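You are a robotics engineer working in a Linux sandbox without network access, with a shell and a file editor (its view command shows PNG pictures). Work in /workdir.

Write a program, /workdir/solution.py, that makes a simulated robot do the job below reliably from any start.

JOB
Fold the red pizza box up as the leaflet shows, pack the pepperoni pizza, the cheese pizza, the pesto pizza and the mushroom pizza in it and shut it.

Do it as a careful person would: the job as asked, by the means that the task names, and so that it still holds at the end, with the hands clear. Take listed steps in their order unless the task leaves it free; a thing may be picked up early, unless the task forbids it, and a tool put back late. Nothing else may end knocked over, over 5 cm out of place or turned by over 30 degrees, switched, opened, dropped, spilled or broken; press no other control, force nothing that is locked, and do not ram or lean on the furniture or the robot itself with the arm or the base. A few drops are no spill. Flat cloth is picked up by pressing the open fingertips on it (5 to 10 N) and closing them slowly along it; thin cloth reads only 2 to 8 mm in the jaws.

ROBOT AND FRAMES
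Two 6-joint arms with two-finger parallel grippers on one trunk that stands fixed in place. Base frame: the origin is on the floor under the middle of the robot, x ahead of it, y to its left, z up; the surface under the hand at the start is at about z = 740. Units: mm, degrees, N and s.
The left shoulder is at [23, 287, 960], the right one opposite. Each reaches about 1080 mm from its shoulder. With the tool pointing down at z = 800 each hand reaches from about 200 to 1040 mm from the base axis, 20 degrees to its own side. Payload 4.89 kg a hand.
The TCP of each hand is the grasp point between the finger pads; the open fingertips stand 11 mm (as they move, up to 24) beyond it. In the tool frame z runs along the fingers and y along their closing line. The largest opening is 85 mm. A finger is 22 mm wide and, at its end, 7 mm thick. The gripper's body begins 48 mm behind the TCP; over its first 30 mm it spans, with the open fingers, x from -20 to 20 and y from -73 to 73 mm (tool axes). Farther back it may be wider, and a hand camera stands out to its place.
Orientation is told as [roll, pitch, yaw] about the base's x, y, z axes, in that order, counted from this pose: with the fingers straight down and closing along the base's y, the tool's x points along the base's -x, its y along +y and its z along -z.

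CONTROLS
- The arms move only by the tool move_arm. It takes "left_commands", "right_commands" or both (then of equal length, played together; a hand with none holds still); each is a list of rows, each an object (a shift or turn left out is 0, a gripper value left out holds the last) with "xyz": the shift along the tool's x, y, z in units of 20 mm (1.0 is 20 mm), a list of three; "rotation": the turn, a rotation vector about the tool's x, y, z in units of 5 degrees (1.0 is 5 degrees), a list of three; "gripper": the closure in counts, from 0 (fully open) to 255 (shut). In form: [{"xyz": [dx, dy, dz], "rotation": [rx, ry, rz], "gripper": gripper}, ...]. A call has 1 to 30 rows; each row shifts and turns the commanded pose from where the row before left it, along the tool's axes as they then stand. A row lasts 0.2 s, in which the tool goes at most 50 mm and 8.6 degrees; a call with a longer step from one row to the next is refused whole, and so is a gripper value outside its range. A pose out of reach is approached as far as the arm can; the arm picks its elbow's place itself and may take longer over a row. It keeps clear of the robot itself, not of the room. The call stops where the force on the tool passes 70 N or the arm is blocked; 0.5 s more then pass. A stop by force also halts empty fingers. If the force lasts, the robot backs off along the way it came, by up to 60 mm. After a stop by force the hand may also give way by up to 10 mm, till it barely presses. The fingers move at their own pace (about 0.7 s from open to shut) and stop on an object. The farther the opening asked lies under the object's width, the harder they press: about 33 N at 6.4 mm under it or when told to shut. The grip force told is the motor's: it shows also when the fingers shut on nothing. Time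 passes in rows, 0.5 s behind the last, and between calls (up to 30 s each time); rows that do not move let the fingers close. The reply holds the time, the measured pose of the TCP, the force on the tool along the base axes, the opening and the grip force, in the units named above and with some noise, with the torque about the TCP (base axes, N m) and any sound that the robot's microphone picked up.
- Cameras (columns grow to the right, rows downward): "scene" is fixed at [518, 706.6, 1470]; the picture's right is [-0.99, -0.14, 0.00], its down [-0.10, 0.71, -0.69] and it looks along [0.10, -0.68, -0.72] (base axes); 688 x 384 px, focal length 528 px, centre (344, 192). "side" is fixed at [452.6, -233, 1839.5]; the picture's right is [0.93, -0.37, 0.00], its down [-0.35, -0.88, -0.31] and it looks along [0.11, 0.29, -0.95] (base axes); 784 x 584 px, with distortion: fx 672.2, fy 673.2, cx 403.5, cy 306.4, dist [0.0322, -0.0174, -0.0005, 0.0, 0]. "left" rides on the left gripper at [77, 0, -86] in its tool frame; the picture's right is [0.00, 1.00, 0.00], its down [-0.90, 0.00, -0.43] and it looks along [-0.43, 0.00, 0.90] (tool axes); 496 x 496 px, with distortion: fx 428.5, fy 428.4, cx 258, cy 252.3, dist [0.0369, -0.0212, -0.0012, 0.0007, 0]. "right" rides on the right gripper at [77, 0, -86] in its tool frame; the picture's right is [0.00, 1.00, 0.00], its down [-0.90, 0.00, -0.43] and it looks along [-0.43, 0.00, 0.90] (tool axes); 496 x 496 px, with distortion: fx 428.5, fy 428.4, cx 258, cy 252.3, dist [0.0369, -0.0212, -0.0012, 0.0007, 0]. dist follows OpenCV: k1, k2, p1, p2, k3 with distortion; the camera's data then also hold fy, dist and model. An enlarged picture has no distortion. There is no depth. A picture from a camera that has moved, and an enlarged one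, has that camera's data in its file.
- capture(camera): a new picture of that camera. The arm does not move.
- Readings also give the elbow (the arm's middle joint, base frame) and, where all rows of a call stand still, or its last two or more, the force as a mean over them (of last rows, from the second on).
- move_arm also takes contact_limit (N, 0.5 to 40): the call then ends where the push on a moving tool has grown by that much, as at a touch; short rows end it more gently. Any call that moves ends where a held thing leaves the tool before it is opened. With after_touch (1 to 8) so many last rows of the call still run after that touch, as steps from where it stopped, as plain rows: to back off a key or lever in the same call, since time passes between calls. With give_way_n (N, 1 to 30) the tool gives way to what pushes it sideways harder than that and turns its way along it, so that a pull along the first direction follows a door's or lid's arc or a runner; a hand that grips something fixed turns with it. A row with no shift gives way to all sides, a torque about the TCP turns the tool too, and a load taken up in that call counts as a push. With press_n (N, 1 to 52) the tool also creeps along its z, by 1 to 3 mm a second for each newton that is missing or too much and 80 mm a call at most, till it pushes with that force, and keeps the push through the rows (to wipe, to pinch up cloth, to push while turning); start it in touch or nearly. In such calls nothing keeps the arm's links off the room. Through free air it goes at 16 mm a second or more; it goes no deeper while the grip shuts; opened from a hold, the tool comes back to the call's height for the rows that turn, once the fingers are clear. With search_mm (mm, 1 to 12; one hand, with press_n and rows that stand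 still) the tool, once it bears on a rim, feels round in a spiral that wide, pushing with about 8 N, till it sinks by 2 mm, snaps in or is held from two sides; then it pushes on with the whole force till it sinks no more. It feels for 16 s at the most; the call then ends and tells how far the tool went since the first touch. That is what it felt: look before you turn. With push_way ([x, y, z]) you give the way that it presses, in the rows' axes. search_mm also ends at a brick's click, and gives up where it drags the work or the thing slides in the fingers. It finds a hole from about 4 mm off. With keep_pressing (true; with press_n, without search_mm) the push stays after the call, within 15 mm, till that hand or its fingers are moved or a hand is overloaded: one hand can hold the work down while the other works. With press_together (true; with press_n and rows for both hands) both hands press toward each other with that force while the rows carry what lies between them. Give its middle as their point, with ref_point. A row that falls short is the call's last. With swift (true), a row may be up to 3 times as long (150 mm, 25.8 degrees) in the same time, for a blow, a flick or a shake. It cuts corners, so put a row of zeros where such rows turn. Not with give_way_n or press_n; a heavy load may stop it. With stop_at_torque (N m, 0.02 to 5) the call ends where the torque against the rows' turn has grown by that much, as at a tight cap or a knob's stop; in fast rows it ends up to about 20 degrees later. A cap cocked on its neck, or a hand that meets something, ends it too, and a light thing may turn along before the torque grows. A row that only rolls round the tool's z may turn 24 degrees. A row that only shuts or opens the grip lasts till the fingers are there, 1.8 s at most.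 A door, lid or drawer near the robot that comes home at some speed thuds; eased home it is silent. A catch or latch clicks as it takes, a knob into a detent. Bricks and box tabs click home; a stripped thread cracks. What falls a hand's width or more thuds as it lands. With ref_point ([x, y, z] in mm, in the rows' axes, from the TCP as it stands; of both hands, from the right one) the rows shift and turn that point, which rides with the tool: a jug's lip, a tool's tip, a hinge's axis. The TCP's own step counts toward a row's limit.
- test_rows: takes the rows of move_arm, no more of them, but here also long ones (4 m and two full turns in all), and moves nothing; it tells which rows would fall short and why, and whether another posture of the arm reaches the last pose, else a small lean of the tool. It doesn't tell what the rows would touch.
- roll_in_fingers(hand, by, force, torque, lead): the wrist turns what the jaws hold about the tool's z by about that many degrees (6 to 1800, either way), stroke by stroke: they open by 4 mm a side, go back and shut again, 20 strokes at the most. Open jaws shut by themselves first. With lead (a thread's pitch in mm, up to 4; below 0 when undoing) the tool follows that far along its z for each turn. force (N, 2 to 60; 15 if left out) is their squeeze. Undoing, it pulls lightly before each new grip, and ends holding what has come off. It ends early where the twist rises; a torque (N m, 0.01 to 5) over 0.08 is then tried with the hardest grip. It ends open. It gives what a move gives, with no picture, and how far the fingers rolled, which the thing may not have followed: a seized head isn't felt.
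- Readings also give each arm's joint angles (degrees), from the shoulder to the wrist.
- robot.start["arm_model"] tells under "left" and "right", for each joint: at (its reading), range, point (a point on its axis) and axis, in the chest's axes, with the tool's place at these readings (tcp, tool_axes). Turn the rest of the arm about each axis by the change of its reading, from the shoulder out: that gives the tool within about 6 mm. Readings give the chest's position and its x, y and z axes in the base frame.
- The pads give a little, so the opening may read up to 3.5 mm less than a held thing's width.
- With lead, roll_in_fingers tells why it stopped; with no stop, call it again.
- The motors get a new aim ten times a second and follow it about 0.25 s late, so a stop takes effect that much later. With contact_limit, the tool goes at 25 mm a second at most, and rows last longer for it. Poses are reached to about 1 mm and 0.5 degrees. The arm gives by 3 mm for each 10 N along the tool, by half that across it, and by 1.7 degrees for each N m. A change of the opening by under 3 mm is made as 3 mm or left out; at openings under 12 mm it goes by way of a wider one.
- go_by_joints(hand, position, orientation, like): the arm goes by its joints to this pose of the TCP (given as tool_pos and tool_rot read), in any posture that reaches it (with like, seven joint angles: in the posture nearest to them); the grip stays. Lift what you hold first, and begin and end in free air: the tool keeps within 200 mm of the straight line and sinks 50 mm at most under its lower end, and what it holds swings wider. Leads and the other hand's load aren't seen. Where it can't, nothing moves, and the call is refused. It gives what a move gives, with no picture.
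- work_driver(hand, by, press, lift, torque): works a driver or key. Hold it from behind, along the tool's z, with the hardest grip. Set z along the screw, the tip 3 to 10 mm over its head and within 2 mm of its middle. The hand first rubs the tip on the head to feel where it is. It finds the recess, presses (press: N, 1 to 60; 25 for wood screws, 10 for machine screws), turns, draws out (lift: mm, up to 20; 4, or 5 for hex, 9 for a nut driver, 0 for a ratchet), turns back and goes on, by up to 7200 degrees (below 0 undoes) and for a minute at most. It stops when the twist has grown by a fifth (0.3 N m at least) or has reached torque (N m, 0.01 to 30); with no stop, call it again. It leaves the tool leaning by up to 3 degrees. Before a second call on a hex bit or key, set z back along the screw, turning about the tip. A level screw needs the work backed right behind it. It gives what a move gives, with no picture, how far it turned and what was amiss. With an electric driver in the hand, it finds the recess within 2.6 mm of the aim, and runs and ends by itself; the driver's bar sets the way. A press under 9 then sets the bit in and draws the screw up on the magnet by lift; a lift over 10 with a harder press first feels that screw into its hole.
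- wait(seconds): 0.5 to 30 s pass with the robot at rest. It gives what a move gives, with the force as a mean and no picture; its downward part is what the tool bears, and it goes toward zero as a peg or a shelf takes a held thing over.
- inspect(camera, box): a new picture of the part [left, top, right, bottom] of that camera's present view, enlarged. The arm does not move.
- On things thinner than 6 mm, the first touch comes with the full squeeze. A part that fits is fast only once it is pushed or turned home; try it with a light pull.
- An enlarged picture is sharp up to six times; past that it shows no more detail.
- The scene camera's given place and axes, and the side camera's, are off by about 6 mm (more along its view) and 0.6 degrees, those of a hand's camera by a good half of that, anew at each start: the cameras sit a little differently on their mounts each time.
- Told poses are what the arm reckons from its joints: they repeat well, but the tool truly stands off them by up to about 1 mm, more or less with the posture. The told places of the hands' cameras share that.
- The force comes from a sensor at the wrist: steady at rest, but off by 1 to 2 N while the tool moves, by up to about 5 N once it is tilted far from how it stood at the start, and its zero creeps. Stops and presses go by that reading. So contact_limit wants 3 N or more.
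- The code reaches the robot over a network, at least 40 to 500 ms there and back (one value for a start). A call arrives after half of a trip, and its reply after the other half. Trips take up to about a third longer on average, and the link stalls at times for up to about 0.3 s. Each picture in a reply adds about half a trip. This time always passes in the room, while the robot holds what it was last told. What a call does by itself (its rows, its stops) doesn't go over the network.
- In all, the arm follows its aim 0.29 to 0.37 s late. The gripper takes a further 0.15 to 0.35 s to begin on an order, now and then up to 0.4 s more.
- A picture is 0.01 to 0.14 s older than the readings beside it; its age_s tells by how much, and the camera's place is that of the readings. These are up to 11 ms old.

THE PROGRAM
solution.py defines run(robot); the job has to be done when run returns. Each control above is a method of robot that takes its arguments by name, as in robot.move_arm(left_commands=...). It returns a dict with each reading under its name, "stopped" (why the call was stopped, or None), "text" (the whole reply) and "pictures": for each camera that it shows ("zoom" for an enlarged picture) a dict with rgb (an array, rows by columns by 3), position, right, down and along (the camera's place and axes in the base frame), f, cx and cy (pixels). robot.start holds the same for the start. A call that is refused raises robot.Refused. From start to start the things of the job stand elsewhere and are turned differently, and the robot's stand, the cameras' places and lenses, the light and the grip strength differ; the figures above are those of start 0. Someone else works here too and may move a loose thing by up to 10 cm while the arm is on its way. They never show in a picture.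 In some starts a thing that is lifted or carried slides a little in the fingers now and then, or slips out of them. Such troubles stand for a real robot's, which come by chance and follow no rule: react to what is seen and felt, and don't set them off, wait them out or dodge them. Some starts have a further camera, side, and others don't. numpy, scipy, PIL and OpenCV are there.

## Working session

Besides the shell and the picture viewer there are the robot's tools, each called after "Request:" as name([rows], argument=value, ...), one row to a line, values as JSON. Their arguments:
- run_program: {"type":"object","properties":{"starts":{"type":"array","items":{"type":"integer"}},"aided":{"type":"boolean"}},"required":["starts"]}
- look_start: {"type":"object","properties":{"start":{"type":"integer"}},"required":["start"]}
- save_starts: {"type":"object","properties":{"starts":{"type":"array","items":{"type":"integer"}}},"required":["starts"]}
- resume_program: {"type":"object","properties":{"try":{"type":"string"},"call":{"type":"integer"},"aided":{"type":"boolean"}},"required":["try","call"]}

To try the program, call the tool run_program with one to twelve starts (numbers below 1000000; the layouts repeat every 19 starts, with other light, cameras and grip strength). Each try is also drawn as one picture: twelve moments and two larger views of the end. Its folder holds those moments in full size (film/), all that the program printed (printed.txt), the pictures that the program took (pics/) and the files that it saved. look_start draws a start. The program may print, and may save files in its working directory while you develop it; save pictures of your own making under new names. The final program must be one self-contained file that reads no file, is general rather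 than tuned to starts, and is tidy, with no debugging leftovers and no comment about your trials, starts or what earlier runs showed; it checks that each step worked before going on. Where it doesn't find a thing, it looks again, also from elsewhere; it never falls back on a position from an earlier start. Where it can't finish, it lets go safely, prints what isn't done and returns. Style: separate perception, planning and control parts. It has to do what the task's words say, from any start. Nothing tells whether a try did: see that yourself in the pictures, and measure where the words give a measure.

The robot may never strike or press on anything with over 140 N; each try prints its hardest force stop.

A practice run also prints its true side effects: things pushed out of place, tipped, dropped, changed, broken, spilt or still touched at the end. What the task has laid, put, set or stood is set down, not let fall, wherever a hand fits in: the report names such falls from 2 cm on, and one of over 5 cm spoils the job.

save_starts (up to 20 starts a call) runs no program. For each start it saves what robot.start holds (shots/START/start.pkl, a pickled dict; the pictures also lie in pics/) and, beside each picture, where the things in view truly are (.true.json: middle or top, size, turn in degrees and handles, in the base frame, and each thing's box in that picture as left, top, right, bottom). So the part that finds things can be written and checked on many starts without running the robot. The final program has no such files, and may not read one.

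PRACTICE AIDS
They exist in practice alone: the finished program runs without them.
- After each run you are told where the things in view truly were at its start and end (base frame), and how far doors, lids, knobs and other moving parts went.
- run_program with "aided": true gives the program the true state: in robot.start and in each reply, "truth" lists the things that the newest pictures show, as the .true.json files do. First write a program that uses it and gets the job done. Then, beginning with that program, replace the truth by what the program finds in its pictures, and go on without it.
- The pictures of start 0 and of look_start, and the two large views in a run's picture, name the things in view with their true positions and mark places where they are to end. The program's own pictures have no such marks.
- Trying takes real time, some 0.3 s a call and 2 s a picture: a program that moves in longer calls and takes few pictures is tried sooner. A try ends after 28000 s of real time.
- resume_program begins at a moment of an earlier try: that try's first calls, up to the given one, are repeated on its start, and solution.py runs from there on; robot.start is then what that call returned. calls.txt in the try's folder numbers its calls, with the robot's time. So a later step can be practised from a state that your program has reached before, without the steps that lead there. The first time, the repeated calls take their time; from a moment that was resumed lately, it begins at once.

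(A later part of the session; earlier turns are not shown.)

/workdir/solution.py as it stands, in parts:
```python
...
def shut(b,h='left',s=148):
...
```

View /workdir/pics/m.png

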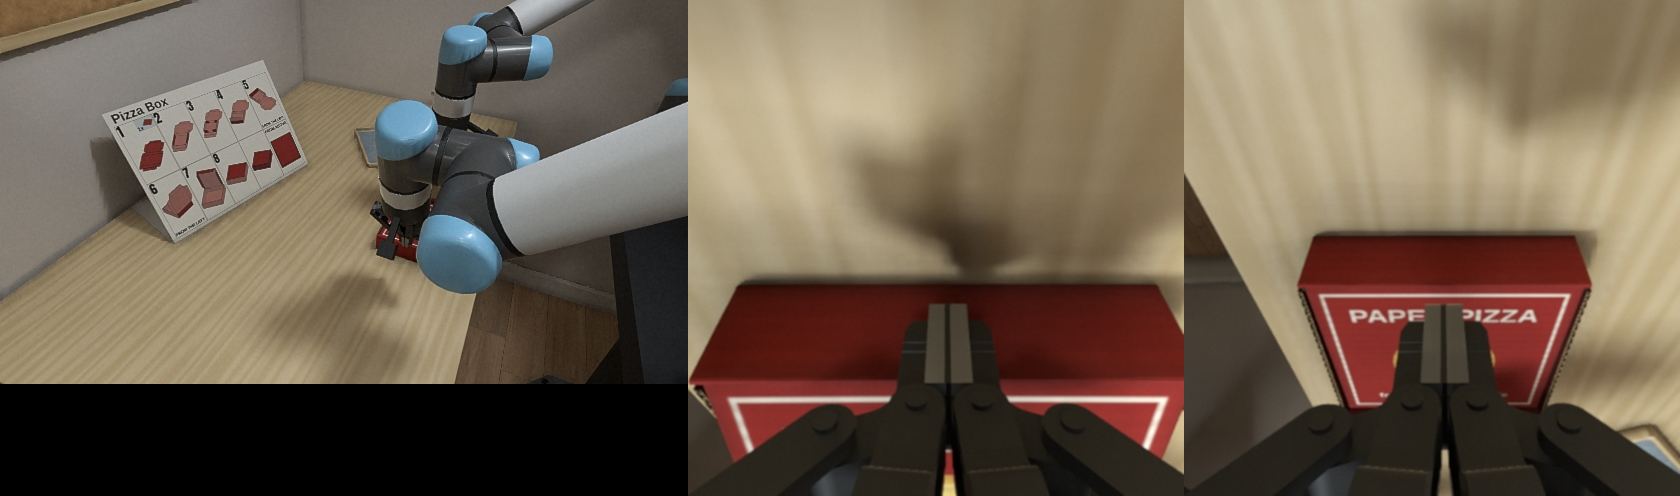

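View /workdir/pics/top.png

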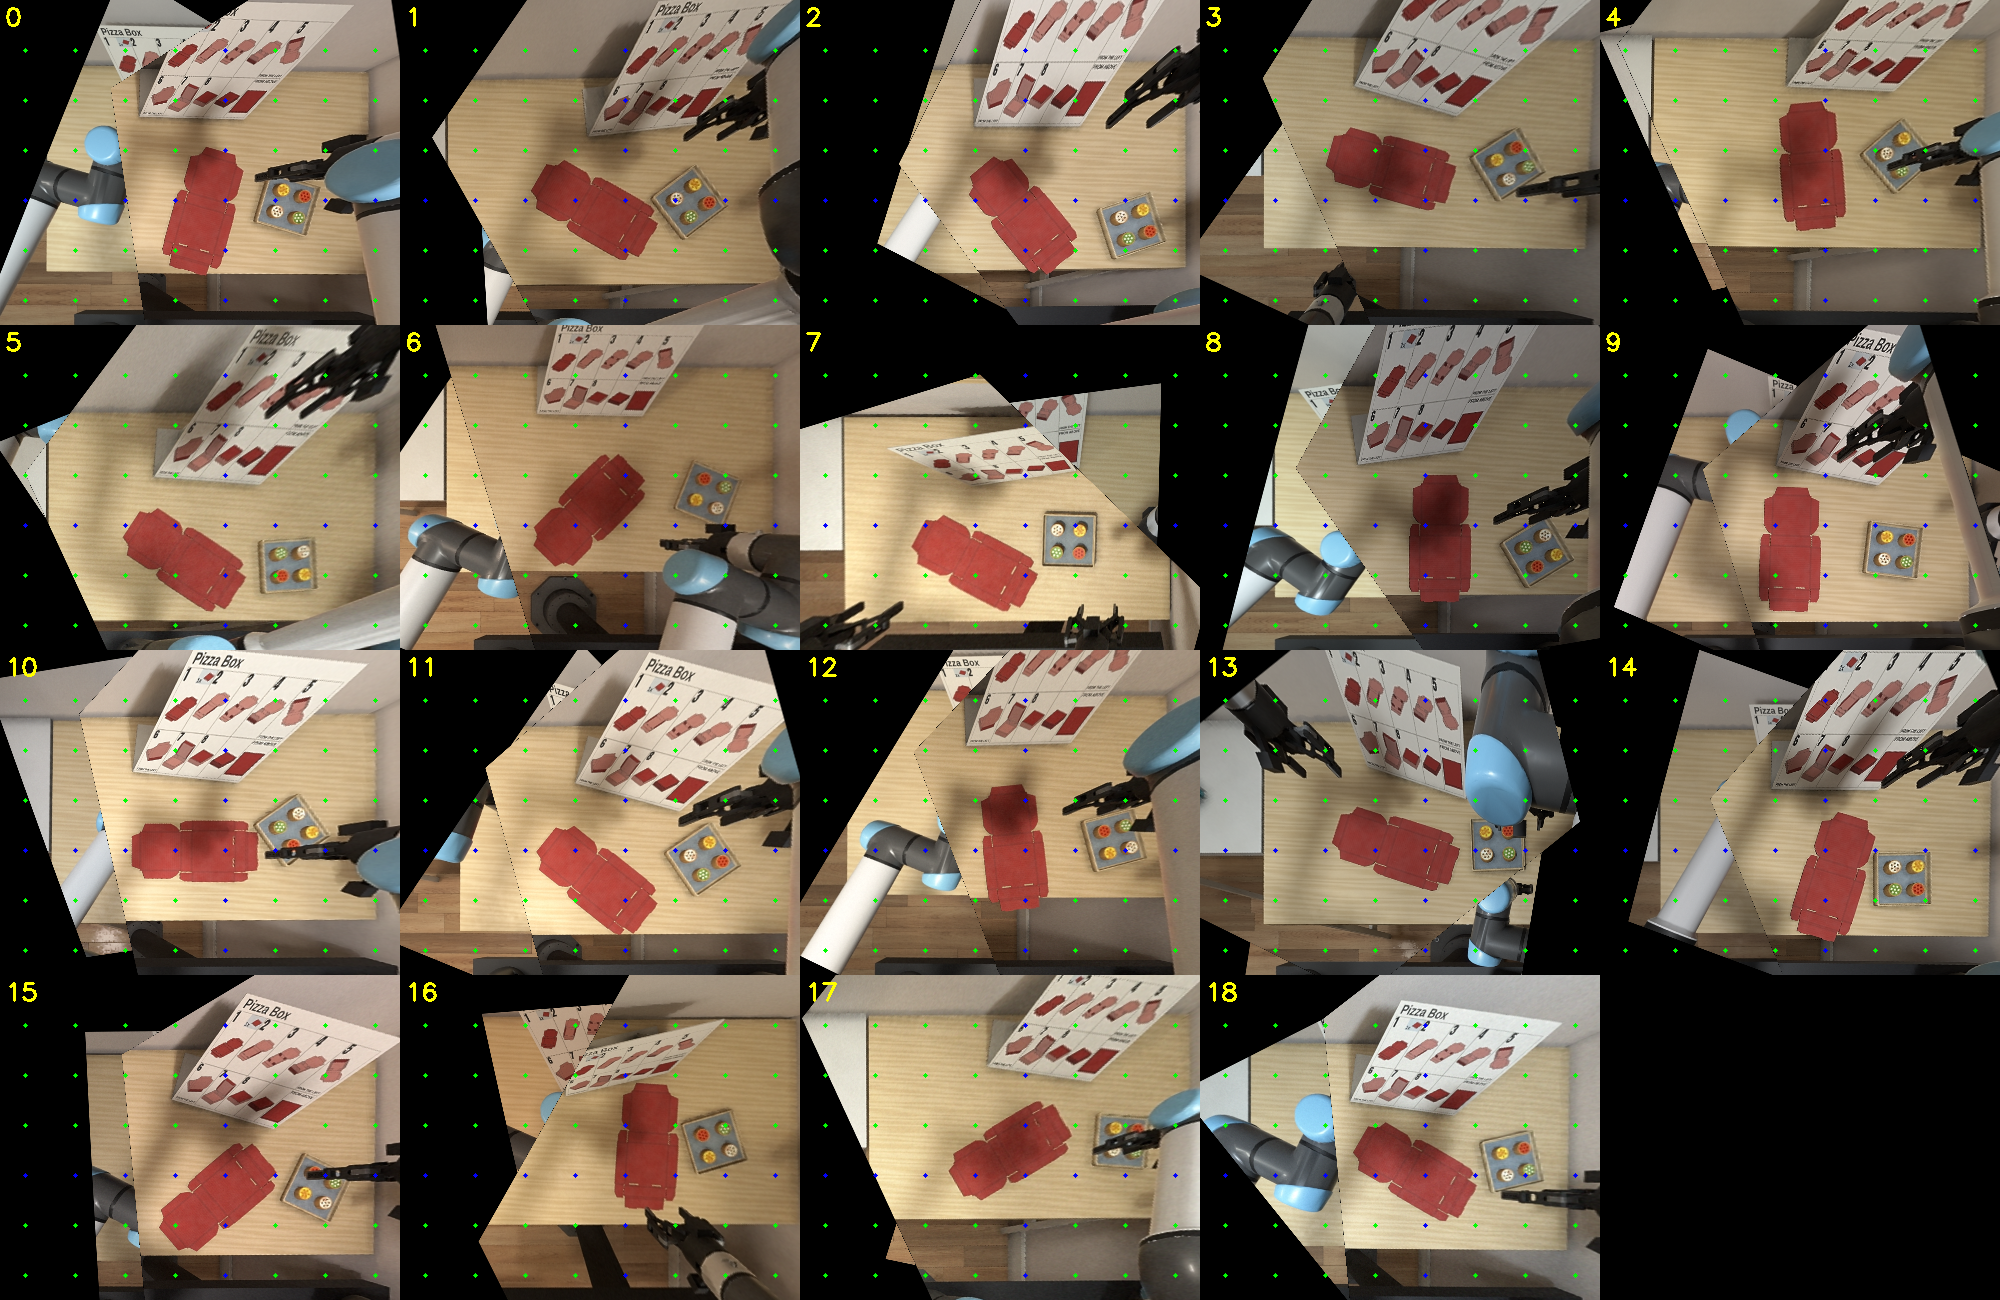

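```bash
mkdir -p /workdir/src && cd /workdir && cat > src/10_geometry.py <<'EOF'
"""Fold the red pizza box as its leaflet shows, pack the four pizzas in it and shut it.

One hand pins the card to the table while the other folds.  Creases spring back to
about 0.6 of the angle they were bent to, so panels that must stand by themselves are
bent well past square.  The lid's flap is left springy: tucked in, it holds the lid shut.

Parts: geometry, box model, perception, planning, control, the job.  Units: mm, degrees, N.
"""
import re
from collections import namedtuple

import cv2
import numpy as np
from scipy import ndimage
from scipy.spatial.transform import Rotation

# ======================================================================================
# Geometry
# ======================================================================================

HANDS = ("left", "right")
OWN_SIDE = {"left": 1, "right": -1}
X, Y, Z = np.eye(3)
DOWN = np.diag([-1.0, 1.0, -1.0])       # tool axes: fingers down, closing along y
SHUT = 0.0                              # opening that asks for fully shut fingers
FINGER_HALF = 11.0                      # half the width of a finger
CAMERA_AT = np.array([77.0, 0.0, -86.0])
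CAMERA_ALONG = np.array([-0.43, 0.0, 0.903])

# A waypoint of a hand; opening (mm) and step (mm a row) may be left out.
Pose = namedtuple("Pose", "pos rot opening step", defaults=(None, None))


class Trouble(Exception):
    """A step cannot be finished."""


def vec(*parts):
    return np.array(parts, float)


def cos_sin(angle):
    return np.cos(np.radians(angle)), np.sin(np.radians(angle))


def turn(axis, angle):
    return Rotation.from_rotvec(np.radians(angle) * np.asarray(axis, float)).as_matrix()


def wrap(angle):
    return (angle + 180.0) % 360.0 - 180.0


def sweep(start, end, step):
    """Values after start up to end, evenly spaced and at most step apart."""
    return np.linspace(start, end, max(1, int(np.ceil(abs(end - start) / step))) + 1)[1:]


def tip_reach(opening):
    """How far the fingertips stand beyond the TCP; the fingers swing on 57 mm links."""
    return 24.0 - 57.0 * (0.9945 - np.sqrt(1.0 - ((opening / 2.0 - 6.0) / 57.0) ** 2))


def fingertip(x=0.0, side=0, opening=SHUT):
    """A point of the fingertips in the tool frame; side picks the finger at +y or -y."""
    return vec(x, side * opening / 2.0, tip_reach(opening) if opening else 24.0)


class Frame:
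    """An upright frame on the table: the origin and a turn about z."""

    def __init__(self, origin, yaw):
        self.origin, self.yaw, self.axes = np.array(origin, float), float(yaw), turn(Z, yaw)

    def to_base(self, points):
        return self.origin + np.asarray(points, float) @ self.axes.T

    def to_local(self, points):
        return (np.asarray(points, float) - self.origin) @ self.axes

    def place(self, point, rot, tool_point=fingertip(), opening=None, step=None):
        """The pose that puts tool_point on point, with the tool's axes rot (in this frame)."""
        rot = self.axes @ rot
        return Pose(self.to_base(point) - rot @ tool_point, rot, opening, step)


def camera_pose(target, distance, yaw=0.0, tilt=0.0, opening=None):
    """The pose whose hand camera has target a little above the middle of its picture."""
    rot = turn(Z, yaw) @ turn(Y, tilt) @ DOWN
    sight = rot @ turn(Y, 9.0) @ CAMERA_ALONG
    return Pose(target - distance * sight - rot @ CAMERA_AT, rot, opening)


EOF
cat > src/50_control.py <<'EOF'
# ======================================================================================
# Control
# ======================================================================================

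class Arms:
    """Moves the hands through poses in the base frame and keeps the newest readings."""

    def __init__(self, robot):
        self.robot = robot
        self.reading = robot.start
        self.heard = ""
        self.aim = {hand: self.pose(hand) for hand in HANDS}
        self.unloaded = {hand: np.zeros(3) for hand in HANDS}

    def pose(self, hand):
        rot = Rotation.from_euler("xyz", self.reading[hand + "_tool_rot"], degrees=True)
        return Pose(vec(*self.reading[hand + "_tool_pos"]), rot.as_matrix() @ DOWN)

    def point(self, hand, tool_point):
        pose = self.pose(hand)
        return pose.pos + pose.rot @ tool_point

    def force(self, hand):
        """The force on the tool, counted from the last zero_force."""
        raw = self.reading.get(hand + "_mean force", self.reading[hand + "_force"])
        return vec(*raw) - self.unloaded[hand]

    def zero_force(self, hand):
        self.unloaded[hand] = self.unloaded[hand] + self.force(hand)

    def opening(self, hand):
        return self.reading[hand + "_grip_width"]

    def wait(self, seconds):
        self.reading = self.robot.wait(seconds=seconds)

    def picture(self, camera):
        return self.robot.capture(camera=camera)["pictures"][camera]

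    def move(self, hand, path, **options):
        return self.move_together({hand: path}, **options)

    def move_together(self, paths, step=40.0, settle=2, **options):
        """Runs each hand through its poses.  Returns why it stopped early, or None."""
        todo = {hand: self._fill_in(self.aim[hand], path, step) for hand, path in paths.items()}
        count = max(len(poses) for poses in todo.values()) + settle
        for hand, poses in todo.items():
            poses += [poses[-1] if poses else self.aim[hand]] * (count - len(poses))
        done = 0
        while done < count:
            rows = {hand + "_commands": self._rows(hand, poses[done:done + 30])
                    for hand, poses in todo.items()}
            self.reading = self.robot.move_arm(**rows, **options)
            text, stopped = self.reading["text"], self.reading["stopped"]
            self.heard += " ".join(line for line in text.split("\n") if "heard" in line)
            short = "out of reach" in text
            if stopped or short:
                for hand in todo:
                    self.aim[hand] = self.pose(hand)
            if stopped and "left the tool" in stopped:
                done += int(re.search(r"stopped in row (\d+)", text).group(1))
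            elif stopped or short:
                return stopped or "out of reach"
            else:
                done += 30
        return None

    @staticmethod
    def _fill_in(start, path, step):
        """Cuts a path into poses that are at most one row apart."""
        poses = []
        for goal in path:
            swing = Rotation.from_matrix(start.rot.T @ goal.rot).as_rotvec()
            shift = goal.pos - start.pos
            count = max(np.linalg.norm(shift) / (goal.step or step),
                        np.degrees(np.linalg.norm(swing)) / 7.0, 1.0)
            for part in np.linspace(0.0, 1.0, int(np.ceil(count)) + 1)[1:]:
                rot = start.rot @ Rotation.from_rotvec(part * swing).as_matrix()
                poses.append(Pose(start.pos + part * shift, rot, goal.opening))
            start = goal
        return poses

    def _rows(self, hand, poses):
        rows = []
        for pose in poses:
            last = self.aim[hand]
            shift = last.rot.T @ (pose.pos - last.pos)
            swing = Rotation.from_matrix(last.rot.T @ pose.rot).as_rotvec(degrees=True)
            shift *= min(1.0, 49.0 / max(np.linalg.norm(shift), 1e-9))
            swing *= min(1.0, 8.5 / max(np.linalg.norm(swing), 1e-9))
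            rows.append({"xyz": (shift / 20.0).tolist(), "rotation": (swing / 5.0).tolist()})
            if pose.opening is not None:
                rows[-1]["gripper"] = int(np.clip(round((85.0 - pose.opening) * 3.0), 0, 255))
            self.aim[hand] = Pose(last.pos + last.rot @ shift,
                                  last.rot @ Rotation.from_rotvec(swing, degrees=True).as_matrix())
        return rows


EOF
cat > dev/collect.py <<'EOF'
import pickle
def run(robot):
    a=Arms(robot); out={'start':{k:v for k,v in robot.start.items()},'views':[]}
    tr={t['name']:t for t in robot.start['truth']}
    def shot(tag,cam):
        r=robot.capture(camera=cam); p=r['pictures'][cam]
        for t in r.get('truth',[]): tr[t['name']]=t
        out['views'].append(dict(tag=tag,cam=cam,pic=p,truth=r.get('truth'),pose={h:tuple(a.pose(h)[:2]) for h in HANDS},j={h:a.reading[h+'_joint angles'] for h in HANDS}))
    def mv(paths):
        r=a.move_together(paths)
        if r: print('STOP',r,[l for l in a.reading['text'].split('\n') if 'reach' in l or 'stopped' in l])
    mv({'left':[camera_pose(vec(560,130,740),600,0,15,85)],'right':[camera_pose(vec(560,-260,740),600,0,15,85)]})
    shot('survey','left'); shot('survey','right'); shot('survey','scene')
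    t=tr['red pizza box']; F=Frame([*t['centre'][:2],740],t['yaw']); T=F.to_base([0,70,0])
    park={'left':Pose(vec(480,450,1100),DOWN),'right':Pose(vec(480,-330,1100),DOWN)}
    for h,o in(('left','right'),('right','left')):
        mv({o:[park[o]]})
        for yaw,tilt,D in((-70,0,450),(0,25,380),(70,0,450),(0,-8,480)):
            mv({h:[camera_pose(T,D,yaw,tilt)]}); shot('cal',h)
    t=tr['pizza project tray']; T=vec(*t['centre'][:2],755)
    mv({'right':[camera_pose(T,380,0,15)]}); shot('tray','right')
    T=vec(*tr['mushroom pizza']['centre']); mv({'right':[Pose(T+[0,0,90],turn(Z,45)@DOWN,68)]}); shot('hover','right')
    pickle.dump(out,open('data.pkl','wb'))
EOF
cat src/10_geometry.py src/50_control.py dev/collect.py > solution.py; python -c "
exec(open('src/10_geometry.py').read()); print(turn(Y,9)@CAMERA_ALONG, camera_pose(vec(560,130,740),600,0,15,85))"
```

```text
[-0.28344566  0.          0.95914939] Pose(pos=array([ 596.79303589,  130.        , 1236.89829533]), rot=array([[-0.96592583,  0.        , -0.25881905],
       [ 0.        ,  1.        ,  0.        ],
       [ 0.25881905,  0.        , -0.96592583]]), opening=85, step=None)
```

```bash
cd /workdir; ls; ls src dev; cat src/10_geometry.py; cat src/50_control.py; cat dev/collect.py
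```

```text
dev
last.sh
pics
runs
shots
solution.py
src
start0
tools_geom.py
tools_summary.py
dev:
collect.py
e1.py
e10.py
e11.py
e12.py
e13.py
e14.py
e15.py
e16.py
e17.py
e18.py
e19.py
e2.py
e20.py
e21.py
e22.py
e23.py
e3.py
e4.py
e5.py
e6.py
e7.py
e8.py
e9.py
lib0.py
m1.py
m2.py
outl.py
showgrip.py
topviews.py

src:
10_geometry.py
50_control.py
"""Fold the red pizza box as its leaflet shows, pack the four pizzas in it and shut it.

One hand pins the card to the table while the other folds.  Creases spring back to
about 0.6 of the angle they were bent to, so panels that must stand by themselves are
bent well past square.  The lid's flap is left springy: tucked in, it holds the lid shut.

Parts: geometry, box model, perception, planning, control, the job.  Units: mm, degrees, N.
"""
import re
from collections import namedtuple

import cv2
import numpy as np
from scipy import ndimage
from scipy.spatial.transform import Rotation

# ======================================================================================
# Geometry
# ======================================================================================

HANDS = ("left", "right")
OWN_SIDE = {"left": 1, "right": -1}
X, Y, Z = np.eye(3)
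DOWN = np.diag([-1.0, 1.0, -1.0])       # tool axes: fingers down, closing along y
SHUT = 0.0                              # opening that asks for fully shut fingers
FINGER_HALF = 11.0                      # half the width of a finger
CAMERA_AT = np.array([77.0, 0.0, -86.0])
CAMERA_ALONG = np.array([-0.43, 0.0, 0.903])

# A waypoint of a hand; opening (mm) and step (mm a row) may be left out.
Pose = namedtuple("Pose", "pos rot opening step", defaults=(None, None))


class Trouble(Exception):
    """A step cannot be finished."""


def vec(*parts):
    return np.array(parts, float)


def cos_sin(angle):
    return np.cos(np.radians(angle)), np.sin(np.radians(angle))


def turn(axis, angle):
    return Rotation.from_rotvec(np.radians(angle) * np.asarray(axis, float)).as_matrix()


def wrap(angle):
    return (angle + 180.0) % 360.0 - 180.0


def sweep(start, end, step):
    """Values after start up to end, evenly spaced and at most step apart."""
    return np.linspace(start, end, max(1, int(np.ceil(abs(end - start) / step))) + 1)[1:]


def tip_reach(opening):
    """How far the fingertips stand beyond the TCP; the fingers swing on 57 mm links."""
    return 24.0 - 57.0 * (0.9945 - np.sqrt(1.0 - ((opening / 2.0 - 6.0) / 57.0) ** 2))


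def fingertip(x=0.0, side=0, opening=SHUT):
    """A point of the fingertips in the tool frame; side picks the finger at +y or -y."""
    return vec(x, side * opening / 2.0, tip_reach(opening) if opening else 24.0)


class Frame:
    """An upright frame on the table: the origin and a turn about z."""

    def __init__(self, origin, yaw):
        self.origin, self.yaw, self.axes = np.array(origin, float), float(yaw), turn(Z, yaw)

    def to_base(self, points):
        return self.origin + np.asarray(points, float) @ self.axes.T

    def to_local(self, points):
        return (np.asarray(points, float) - self.origin) @ self.axes

    def place(self, point, rot, tool_point=fingertip(), opening=None, step=None):
        """The pose that puts tool_point on point, with the tool's axes rot (in this frame)."""
        rot = self.axes @ rot
        return Pose(self.to_base(point) - rot @ tool_point, rot, opening, step)


def camera_pose(target, distance, yaw=0.0, tilt=0.0, opening=None):
    """The pose whose hand camera has target a little above the middle of its picture."""
    rot = turn(Z, yaw) @ turn(Y, tilt) @ DOWN
    sight = rot @ turn(Y, 9.0) @ CAMERA_ALONG
    return Pose(target - distance * sight - rot @ CAMERA_AT, rot, opening)


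# ======================================================================================
# Control
# ======================================================================================

class Arms:
    """Moves the hands through poses in the base frame and keeps the newest readings."""

    def __init__(self, robot):
        self.robot = robot
        self.reading = robot.start
        self.heard = ""
        self.aim = {hand: self.pose(hand) for hand in HANDS}
        self.unloaded = {hand: np.zeros(3) for hand in HANDS}

    def pose(self, hand):
        rot = Rotation.from_euler("xyz", self.reading[hand + "_tool_rot"], degrees=True)
        return Pose(vec(*self.reading[hand + "_tool_pos"]), rot.as_matrix() @ DOWN)

    def point(self, hand, tool_point):
        pose = self.pose(hand)
        return pose.pos + pose.rot @ tool_point

    def force(self, hand):
        """The force on the tool, counted from the last zero_force."""
        raw = self.reading.get(hand + "_mean force", self.reading[hand + "_force"])
        return vec(*raw) - self.unloaded[hand]

    def zero_force(self, hand):
        self.unloaded[hand] = self.unloaded[hand] + self.force(hand)

    def opening(self, hand):
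        return self.reading[hand + "_grip_width"]

    def wait(self, seconds):
        self.reading = self.robot.wait(seconds=seconds)

    def picture(self, camera):
        return self.robot.capture(camera=camera)["pictures"][camera]

    def move(self, hand, path, **options):
        return self.move_together({hand: path}, **options)

    def move_together(self, paths, step=40.0, settle=2, **options):
        """Runs each hand through its poses.  Returns why it stopped early, or None."""
        todo = {hand: self._fill_in(self.aim[hand], path, step) for hand, path in paths.items()}
        count = max(len(poses) for poses in todo.values()) + settle
        for hand, poses in todo.items():
            poses += [poses[-1] if poses else self.aim[hand]] * (count - len(poses))
        done = 0
        while done < count:
            rows = {hand + "_commands": self._rows(hand, poses[done:done + 30])
                    for hand, poses in todo.items()}
            self.reading = self.robot.move_arm(**rows, **options)
            text, stopped = self.reading["text"], self.reading["stopped"]
            self.heard += " ".join(line for line in text.split("\n") if "heard" in line)
            short = "out of reach" in text
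            if stopped or short:
                for hand in todo:
                    self.aim[hand] = self.pose(hand)
            if stopped and "left the tool" in stopped:
                done += int(re.search(r"stopped in row (\d+)", text).group(1))
            elif stopped or short:
                return stopped or "out of reach"
            else:
                done += 30
        return None

    @staticmethod
    def _fill_in(start, path, step):
        """Cuts a path into poses that are at most one row apart."""
        poses = []
        for goal in path:
            swing = Rotation.from_matrix(start.rot.T @ goal.rot).as_rotvec()
            shift = goal.pos - start.pos
            count = max(np.linalg.norm(shift) / (goal.step or step),
                        np.degrees(np.linalg.norm(swing)) / 7.0, 1.0)
            for part in np.linspace(0.0, 1.0, int(np.ceil(count)) + 1)[1:]:
                rot = start.rot @ Rotation.from_rotvec(part * swing).as_matrix()
                poses.append(Pose(start.pos + part * shift, rot, goal.opening))
            start = goal
        return poses

    def _rows(self, hand, poses):
        rows = []
        for pose in poses:
            last = self.aim[hand]
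            shift = last.rot.T @ (pose.pos - last.pos)
            swing = Rotation.from_matrix(last.rot.T @ pose.rot).as_rotvec(degrees=True)
            shift *= min(1.0, 49.0 / max(np.linalg.norm(shift), 1e-9))
            swing *= min(1.0, 8.5 / max(np.linalg.norm(swing), 1e-9))
            rows.append({"xyz": (shift / 20.0).tolist(), "rotation": (swing / 5.0).tolist()})
            if pose.opening is not None:
                rows[-1]["gripper"] = int(np.clip(round((85.0 - pose.opening) * 3.0), 0, 255))
            self.aim[hand] = Pose(last.pos + last.rot @ shift,
                                  last.rot @ Rotation.from_rotvec(swing, degrees=True).as_matrix())
        return rows


import pickle
def run(robot):
    a=Arms(robot); out={'start':{k:v for k,v in robot.start.items()},'views':[]}
    tr={t['name']:t for t in robot.start['truth']}
    def shot(tag,cam):
        r=robot.capture(camera=cam); p=r['pictures'][cam]
        for t in r.get('truth',[]): tr[t['name']]=t
        out['views'].append(dict(tag=tag,cam=cam,pic=p,truth=r.get('truth'),pose={h:tuple(a.pose(h)[:2]) for h in HANDS},j={h:a.reading[h+'_joint angles'] for h in HANDS}))
    def mv(paths):
        r=a.move_together(paths)
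        if r: print('STOP',r,[l for l in a.reading['text'].split('\n') if 'reach' in l or 'stopped' in l])
    mv({'left':[camera_pose(vec(560,130,740),600,0,15,85)],'right':[camera_pose(vec(560,-260,740),600,0,15,85)]})
    shot('survey','left'); shot('survey','right'); shot('survey','scene')
    t=tr['red pizza box']; F=Frame([*t['centre'][:2],740],t['yaw']); T=F.to_base([0,70,0])
    park={'left':Pose(vec(480,450,1100),DOWN),'right':Pose(vec(480,-330,1100),DOWN)}
    for h,o in(('left','right'),('right','left')):
        mv({o:[park[o]]})
        for yaw,tilt,D in((-70,0,450),(0,25,380),(70,0,450),(0,-8,480)):
            mv({h:[camera_pose(T,D,yaw,tilt)]}); shot('cal',h)
    t=tr['pizza project tray']; T=vec(*t['centre'][:2],755)
    mv({'right':[camera_pose(T,380,0,15)]}); shot('tray','right')
    T=vec(*tr['mushroom pizza']['centre']); mv({'right':[Pose(T+[0,0,90],turn(Z,45)@DOWN,68)]}); shot('hover','right')
    pickle.dump(out,open('data.pkl','wb'))
```

```bash
cd /workdir; cat dev/lib0.py; echo ------; cat dev/m1.py; echo ------; cat dev/e9.py; echo ------; cat dev/e11.py; echo -----; cat dev/e13.py
```

```text
import numpy as np, time
from PIL import Image
from scipy.spatial.transform import Rotation as Rot
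R0=np.diag([-1.,1.,-1.])
np.set_printoptions(precision=1,suppress=True,linewidth=200)
LOG=open('log.txt','w')
def log(*a): print(*a,file=LOG,flush=True)
def rz(a): return Rot.from_euler('z',a,degrees=True).as_matrix()
def rx(a): return Rot.from_euler('x',a,degrees=True).as_matrix()
def ry(a): return Rot.from_euler('y',a,degrees=True).as_matrix()
def cs(a): return np.cos(np.radians(a)),np.sin(np.radians(a))
class Rob:
    watch=['']
    def __init__(s,robot):
        s.r=robot; s.last=robot.start; s.truth={}; s.fresh=set(); s.take(robot.start); s.cmd={}; s.cams=dict(robot.start.get('pictures',{}))
        if 'left_tool_pos' not in robot.start: s.take(robot.wait(seconds=0.5))
        for h in('left','right'): s.sync(h)
    def sync(s,h): s.cmd[h]=s.pose(h)
    def take(s,r):
        if 'left_tool_pos' in r: s.last=r
        tr=r.get('truth')
        if tr:
            s.fresh=set()
            for t in tr: s.truth[t['name']]=t; s.fresh.add(t['name'])
        return r
    def pose(s,h):
        return np.array(s.last[h+'_tool_pos'],float), Rot.from_euler('xyz',s.last[h+'_tool_rot'],degrees=True).as_matrix()@R0
    def force(s,h): return np.array(s.last.get(h+'_mean force',s.last[h+'_force']),float)
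    def rows(s,h,wps,step=40,astep=7):
        p,R=s.cmd[h]; out=[]
        for w in wps:
            q=np.array(w[0],float) if w[0] is not None else p; Q=w[1] if w[1] is not None else R
            g=w[2] if len(w)>2 else None
            st=w[3] if len(w)>3 else step
            rv=Rot.from_matrix(R.T@Q).as_rotvec(degrees=True)
            n=max(1,int(np.ceil(max(np.linalg.norm(q-p)/st,np.linalg.norm(rv)/astep))))
            dR=Rot.from_rotvec(rv/n,degrees=True).as_matrix(); d=(q-p)/n
            for i in range(n):
                row={'xyz':(R.T@d/20).tolist(),'rotation':(rv/n/5).tolist()}
                if g is not None: row['gripper']=int(g)
                out.append(row); R=R@dR
            p=q;R=Q
        s.cmd[h]=(p,R)
        return out
    def go(s,h,wps,step=40,astep=7,**kw):
        return s.go2({h:wps},step,astep,**kw)
    def go2(s,W,step=40,astep=7,**kw):
        rows={h:s.rows(h,w,step,astep) for h,w in W.items()}
        n=max(map(len,rows.values()))
        for h in rows: rows[h]+=[{'xyz':[0,0,0]}]*(n-len(rows[h]))
        for i in range(0,n,30):
            r=s.take(s.r.move_arm(**{h+'_commands':rows[h][i:i+30] for h in rows},**kw))
            extra=[l for l in r['text'].split('\n') if not l.startswith(('chest','t:')+tuple(a+'_'+k for a in('left','right') for k in('tool_','force','mean force','torque','grip_width','grasp_force','joint angles','elbow','still pressing'))) and 'joints allow' not in l]
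            if extra: log('  #',extra)
            if r['stopped']:
                for h in rows: s.sync(h)
                break
            for h in rows:
                if np.linalg.norm(s.pose(h)[0]-s.cmd[h][0])>3+0.7*np.linalg.norm(s.force(h)) and i+30>=n and 'press_n' not in kw: log('  OFF',h,s.pose(h)[0]-s.cmd[h][0],s.last[h+'_joint angles']); s.sync(h)
        if 'press_n' in kw:
            for h in rows: s.sync(h)
        return r
    def zoom(s,cam,P,half,name):
        if cam not in s.cams: s.cams[cam]=s.take(s.r.capture(camera=cam))['pictures'][cam]
        c=s.cams[cam]
        d=np.array(P)-c['position']; z=d@c['along']
        u=c['cx']+c['f']*(d@c['right'])/z; v=c['cy']+c['f']*(d@c['down'])/z; k=c['f']*half/z
        H,W=c['rgb'].shape[:2]
        r=s.take(s.r.inspect(camera=cam,box=[int(max(0,u-k)),int(max(0,v-k*H/W)),int(min(W,u+k)),int(min(H,v+k*H/W))]))
        Image.fromarray(r['pictures']['zoom']['rgb']).save(name+'.png')
    def cap(s,cam,name):
        r=s.take(s.r.capture(camera=cam)); Image.fromarray(r['pictures'][cam]['rgb']).save(name+'.png'); return r['pictures'][cam]
    def ang(s):
        return {n.replace('red pizza box ',''):t['now'] for n,t in s.truth.items() if 'now' in t and n in s.fresh and abs(t['now'])>0.5 and any(w in n for w in s.watch)}
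    def frame(s):
        t=s.truth['red pizza box']; C=np.array(t['centre'],float); C[2]=740; yaw=t['yaw']
        L={'left side':(-81.4,0),'right side':(81.5,0),'back wall':(0,86.6),'front wall':(0,-86.5)}
        A=[(0,0)];Bp=[C[:2]]
        for n,p in L.items():
            n='red pizza box '+n
            if n in s.fresh: A.append(p); Bp.append(s.truth[n]['pivot'][:2])
        A=np.array(A,float);Bp=np.array(Bp,float)
        if len(A)>3:
            a=A-A.mean(0);c=Bp-Bp.mean(0); y2=np.degrees(np.arctan2((a[:,0]*c[:,1]-a[:,1]*c[:,0]).sum(),(a*c).sum()))
            yaw=yaw+np.clip((y2-yaw+180)%360-180,-.5,.5)
        C[:2]=(Bp-A@rz(yaw)[:2,:2].T).mean(0)
        s.C=C; s.B=rz(yaw); s.yaw=yaw
    def at(s,P,R,corner=(0,0,24)):
        "TCP pose that puts the tool point `corner` on box point P, with box-frame orientation R"
        R=s.B@R
        return s.C+s.B@np.array(P,float)-R@np.array(corner,float),R
    def st(s,tag,h='right',corner=(0,0,24)):
        p,R=s.pose(h); t=s.truth['red pizza box']
        log('  ',tag,s.B.T@(p+R@np.array(corner,float)-s.C),s.B.T@s.force(h),s.ang(),(s.B.T@(t['centre']-s.C))[:2],round(t['yaw']-s.yaw,1),t['tilt'],s.last[h+'_grip_width'])
H=[(None,None)]*2
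------
OTHER={'left':'right','right':'left'}
E={'left':1,'right':-1}
def look(b):
    b.take(b.r.capture(camera='side')); b.frame(); log('frame',b.C,b.yaw,b.ang())
def holdR(h): return rx(-35*E[h])@rz(-90*E[h])@R0
F0={'left':np.zeros(3),'right':np.zeros(3)}
def give(b,h):
    p=b.cmd[h][0]; u=np.array([p[0]-60,p[1]-420*E[h],0]); u/=np.linalg.norm(u); t=np.array([-u[1],u[0],0]); z=np.array([0,0,1.])
    return .4*np.outer(u,u)+.35*np.outer(t,t)+.58*np.outer(z,z)+.12*(np.outer(u,z)+np.outer(z,u))
def load(b,h,F):
    F=b.B@np.array(F,float)
    for k in range(4):
        err=F-(b.force(h)-F0[h])
        if np.linalg.norm(err)<3: break
        b.go(h,[(b.cmd[h][0]-give(b,h)@err,None)]+H+H,step=4); b.st('load',h,(11,0,24))
    k=b.cmd[h]; b.go(h,H+H,press_n=float(F[2]),keep_pressing=True,push_way=(k[1].T@[0,0,-1.]).tolist()); b.st('kept',h,(11,0,24))
def hold(b,h,F=45,y=28):
    R=holdR(h); c=(11,0,24); y=E[h]*y
    b.go(h,[(*b.at((0,y+E[h]*110,160),R,c),255),b.at((0,y+E[h]*30,50),R,c),b.at((0,y,9),R,c)]+H); F0[h]=b.force(h)
    b.go(h,[b.at((0,y,-5),R,c)],contact_limit=4)
    load(b,h,(0,0,F))
def release(b,h,y=30):
    R=holdR(h); c=(11,0,24); b.sync(h); y=E[h]*y
    b.go(h,[(b.cmd[h][0]+give(b,h)@(b.force(h)-F0[h])+[0,0,10],None)]+H,step=6); b.sync(h)
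    b.go(h,[b.at((0,y,20),R,c)+(None,8),b.at((0,y+E[h]*30,70),R,c),b.at((0,y+E[h]*110,200),R,c)])
def lift(b,h,name,hinge,u,L,R,N,grow=0,fmin=1.8):
    "friction lift; hinge: box xy, u: outward dir"
    u=np.array([u[0],u[1],0.]); hinge=np.array([hinge[0],hinge[1],0.])
    c=np.array([0,0,24.])-11*(R.T@u)
    P=lambda r,z: b.at(hinge+u*r+[0,0,z],R,c)
    st=lambda t: b.st(t,h,c)
    def meas():
        p,Q=b.pose(h); q=b.B.T@(p+Q@c-b.C)-hinge; return q@u,(b.B.T@b.force(h))@u
    b.go(h,[(*P(L+5,100),255),P(L+5,10)]); st('free')
    b.go(h,[P(L+5,-3)],contact_limit=3); st('touch')
    for k in range(4):
        r=L-N/2.5
        b.go(h,[P(L,-1),P(r,-1)]+H,step=4); st('push')
        e,f=meas()
        if abs(f-N)>2:
            r-=(N-f)/2.5; b.go(h,[P(r,-1)]+H,step=4); st('push2'); e,f=meas()
        if k==0: d=e-L
        SQ=e-r
        def at(a,sq):
            c_,s_=cs(a); return P(d+(L-sq)*c_+1.3*s_,(L-sq*.5)*s_)
        b.go(h,[at(a,SQ+grow*min(a,25)/25) for a in range(5,36,5)]+[P(d+(L-grow)*cs(a)[0]-sq,(L-grow)*cs(a)[1]-lag) for a,sq,lag in ((42,SQ*.5,5),(50,0,6),(60,0,8))]+H); st('arc')
        if meas()[1]>fmin: return d
        b.go(h,[P(d+L+5,L*.6),P(d+L+5,-1)]+H); st('off')
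def side(b,h,s):
    nm='right side' if s>0 else 'left side'
    R=R0; c=(11*s,0,24)
    load(b,OTHER[h],(-10*s,0,50))
    d=lift(b,h,nm,(s*81.5,-10*E[h]),(s,0),41,R,24); log('d',d); b.st('holder',OTHER[h],(11,0,24))
    if d is None: raise SystemExit
    y=E[h]*45
    P=lambda x,z: b.at((s*(x+d),y,z),R,c)
    st=lambda t: b.st(t,h,c)
    def at2(a):
        c,s_=cs(a)
        if a<=90: return P(81.5+41*c+1.3*s_,min(max(1,41*s_-8),33))
        return P(81.5+33*c+1.3*s_,1.3+33*s_-1.3*c)
    b.go(h,[b.at((s*(d+125),-10*E[h],20),R,c),P(125,12)]+[at2(a) for a in np.arange(35,155,6)]+[at2(156)]); st(155)
    b.take(b.r.wait(seconds=8)); st('held')
    b.go(h,[at2(a) for a in np.arange(155,70,-8)]+[P(110,40),P(110,100)]); st('up')
def ear(b,h,s,e,A=153):
    R=R0; r=30 if e>0 else 33
    def P(a,z=14):
        c,s_=cs(a); d=np.array([-s*s_,e*c]); n=np.array([s*c,e*s_])
        hh=max(11*abs(n[0])+5.8*abs(n[1]),7*abs(n[0])+12.7*abs(n[1]))
        q=np.array([s*81.5,e*83.3])+r*d+(1.3+hh)*n
        return b.at((q[0],q[1],z),R)
    b.go(h,[(*P(-30,90),255),P(-30)]+[P(a) for a in np.arange(-20,A,8)]+[P(A)]); b.st(A,h)
    b.take(b.r.wait(seconds=8)); b.st('held',h)
    b.go(h,[P(a) for a in np.arange(A,75,-10)]+[P(75),P(75,90)]); b.st('up',h)
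def tipz(w): return 24-57*(0.9945-np.sqrt(1-((w/2-6)/57)**2))
def gr(w): return int(np.clip(round((85-w)*3),0,255))
def pinch(b,h='right',x=0):
    def Q(y,z,w,t):
        R=rx(t)@R0
        return (*b.at((x,y,z),R,(0,-w/2,tipz(w))),gr(w))
    st=lambda t,w: b.st(t,h,(0,-w/2,tipz(w)))
    b.go(h,[Q(-125,90,70,25),Q(-125,28,70,25)]+H); st('out',70)
    b.go(h,[Q(-105,30,70,25),Q(-88,33,70,25)]+H,step=6); st('in',70)
    b.go(h,[Q(-88,34,w,25) for w in (62,54,46,40,37)]+H); st('over',37)
    W=[]
    for g,r in ((10,27),(20,27),(30,28),(40,30),(50,32),(60,34),(65,36)):
        c,s=cs(g); t=max(0,25*(1-g/60)); y=-79.4+r*c+1.3*s; z=42.2-r*s+1.3*c; w=(y+88)/cs(t)[0]
        W.append(Q(-88,z-w*cs(t)[1],w,t))
    b.go(h,W+H); st(g,w)
    b.go(h,[Q(-88,7,w,0)]+H); st('low',w)
    for w,wc,z in ((19,17,8),(15,11,9.5),(11,0,11),(9.7,0,12),(9.7,0,9)):
        p=Q(-87.5,z,w,0)
        b.go(h,[(p[0],p[1],gr(wc))]+H+H); st(wc,w)
    p=b.cmd[h][0]
    b.go(h,[(None,None,gr(30))]+H+H); st('open',30)
    b.go(h,[(p+[0,0,90],None)]+H); st('up',30)
------
def run(robot):
    b=Rob(robot); b.frame()
    hold(b,'right')
    side(b,'left',1); look(b)
    side(b,'left',-1); look(b)
    for n,t in b.truth.items():
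        if ' ear' in n and t.get('pivot'): log(n,b.B.T@(np.array(t['pivot'])-b.C))
    load(b,'right',(0,0,30))
    ear(b,'left',-1,1); ear(b,'left',1,1); b.cap('left','l1'); look(b)
    hold(b,'left',30); release(b,'right'); b.cap('right','r1'); look(b)
    ear(b,'right',-1,-1); ear(b,'right',1,-1); b.cap('right','r2'); look(b)
------
def run(robot):
    b=Rob(robot); b.frame(); b.watch=['front wall','top','inner','front ear']
    h='right'; R=rz(90)@R0; c=(-11,0,24)
    load(b,'left',(0,5,45))
    P=lambda y,z: b.at((0,y,z),R,c)
    st=lambda t: b.st(t,h,c)
    b.go(h,[P(-178,110)]); b.cap(h,'a')
    d=lift(b,h,'',(0,-86.5),(0,-1),86.5,R,15); log('d',d)
    for a in (70,80,90):
        b.go(h,[P(-87.8-86.5*cs(a)[0],min(86.5*cs(a)[1]-10,75))]+H,step=6); st(('A',a))
    for a in (15,30,45,60,75,90):
        c_,s_=cs(a); b.go(h,[P(-86.5+38*s_-1.3*c_,42.2+38*c_+1.3*s_)]+H,step=6); st(('B',a))
    for a in (0,15,30,45,60,75):
        c_,s_=cs(a); b.go(h,[P(22-79.4+26*c_+1.3*s_,42.2-26*s_+1.3*c_)]+H,step=6); st(('C',a))
        if a==45: b.cap(h,'b')
    b.take(robot.wait(seconds=5)); st('held')
    b.go(h,[P(-35,40),P(-45,70),P(-60,110)]+H,step=10); st('up'); b.cap(h,'c'); b.cap('side','d')
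-----
def run(robot):
    b=Rob(robot); b.frame(); b.watch=['front wall','top','inner','front ear','side']
    h='right'; R=R0
    P=lambda y,z: b.at((0,y,z),R)
    b.go(h,[(*P(-81,100),255),P(-81,50)]+H)
    for z in (44,41,38,35,32,29,26):
        r=b.go(h,[P(-81,z)]+H); b.st(z,h)
    log(r['text'])
    b.go(h,[P(-81,100)]+H); b.st('up',h)
    R=rz(-90)@ry(0)@R0
    b.cap('right','c'); b.cap('left','l'); b.cap('side','d')
```

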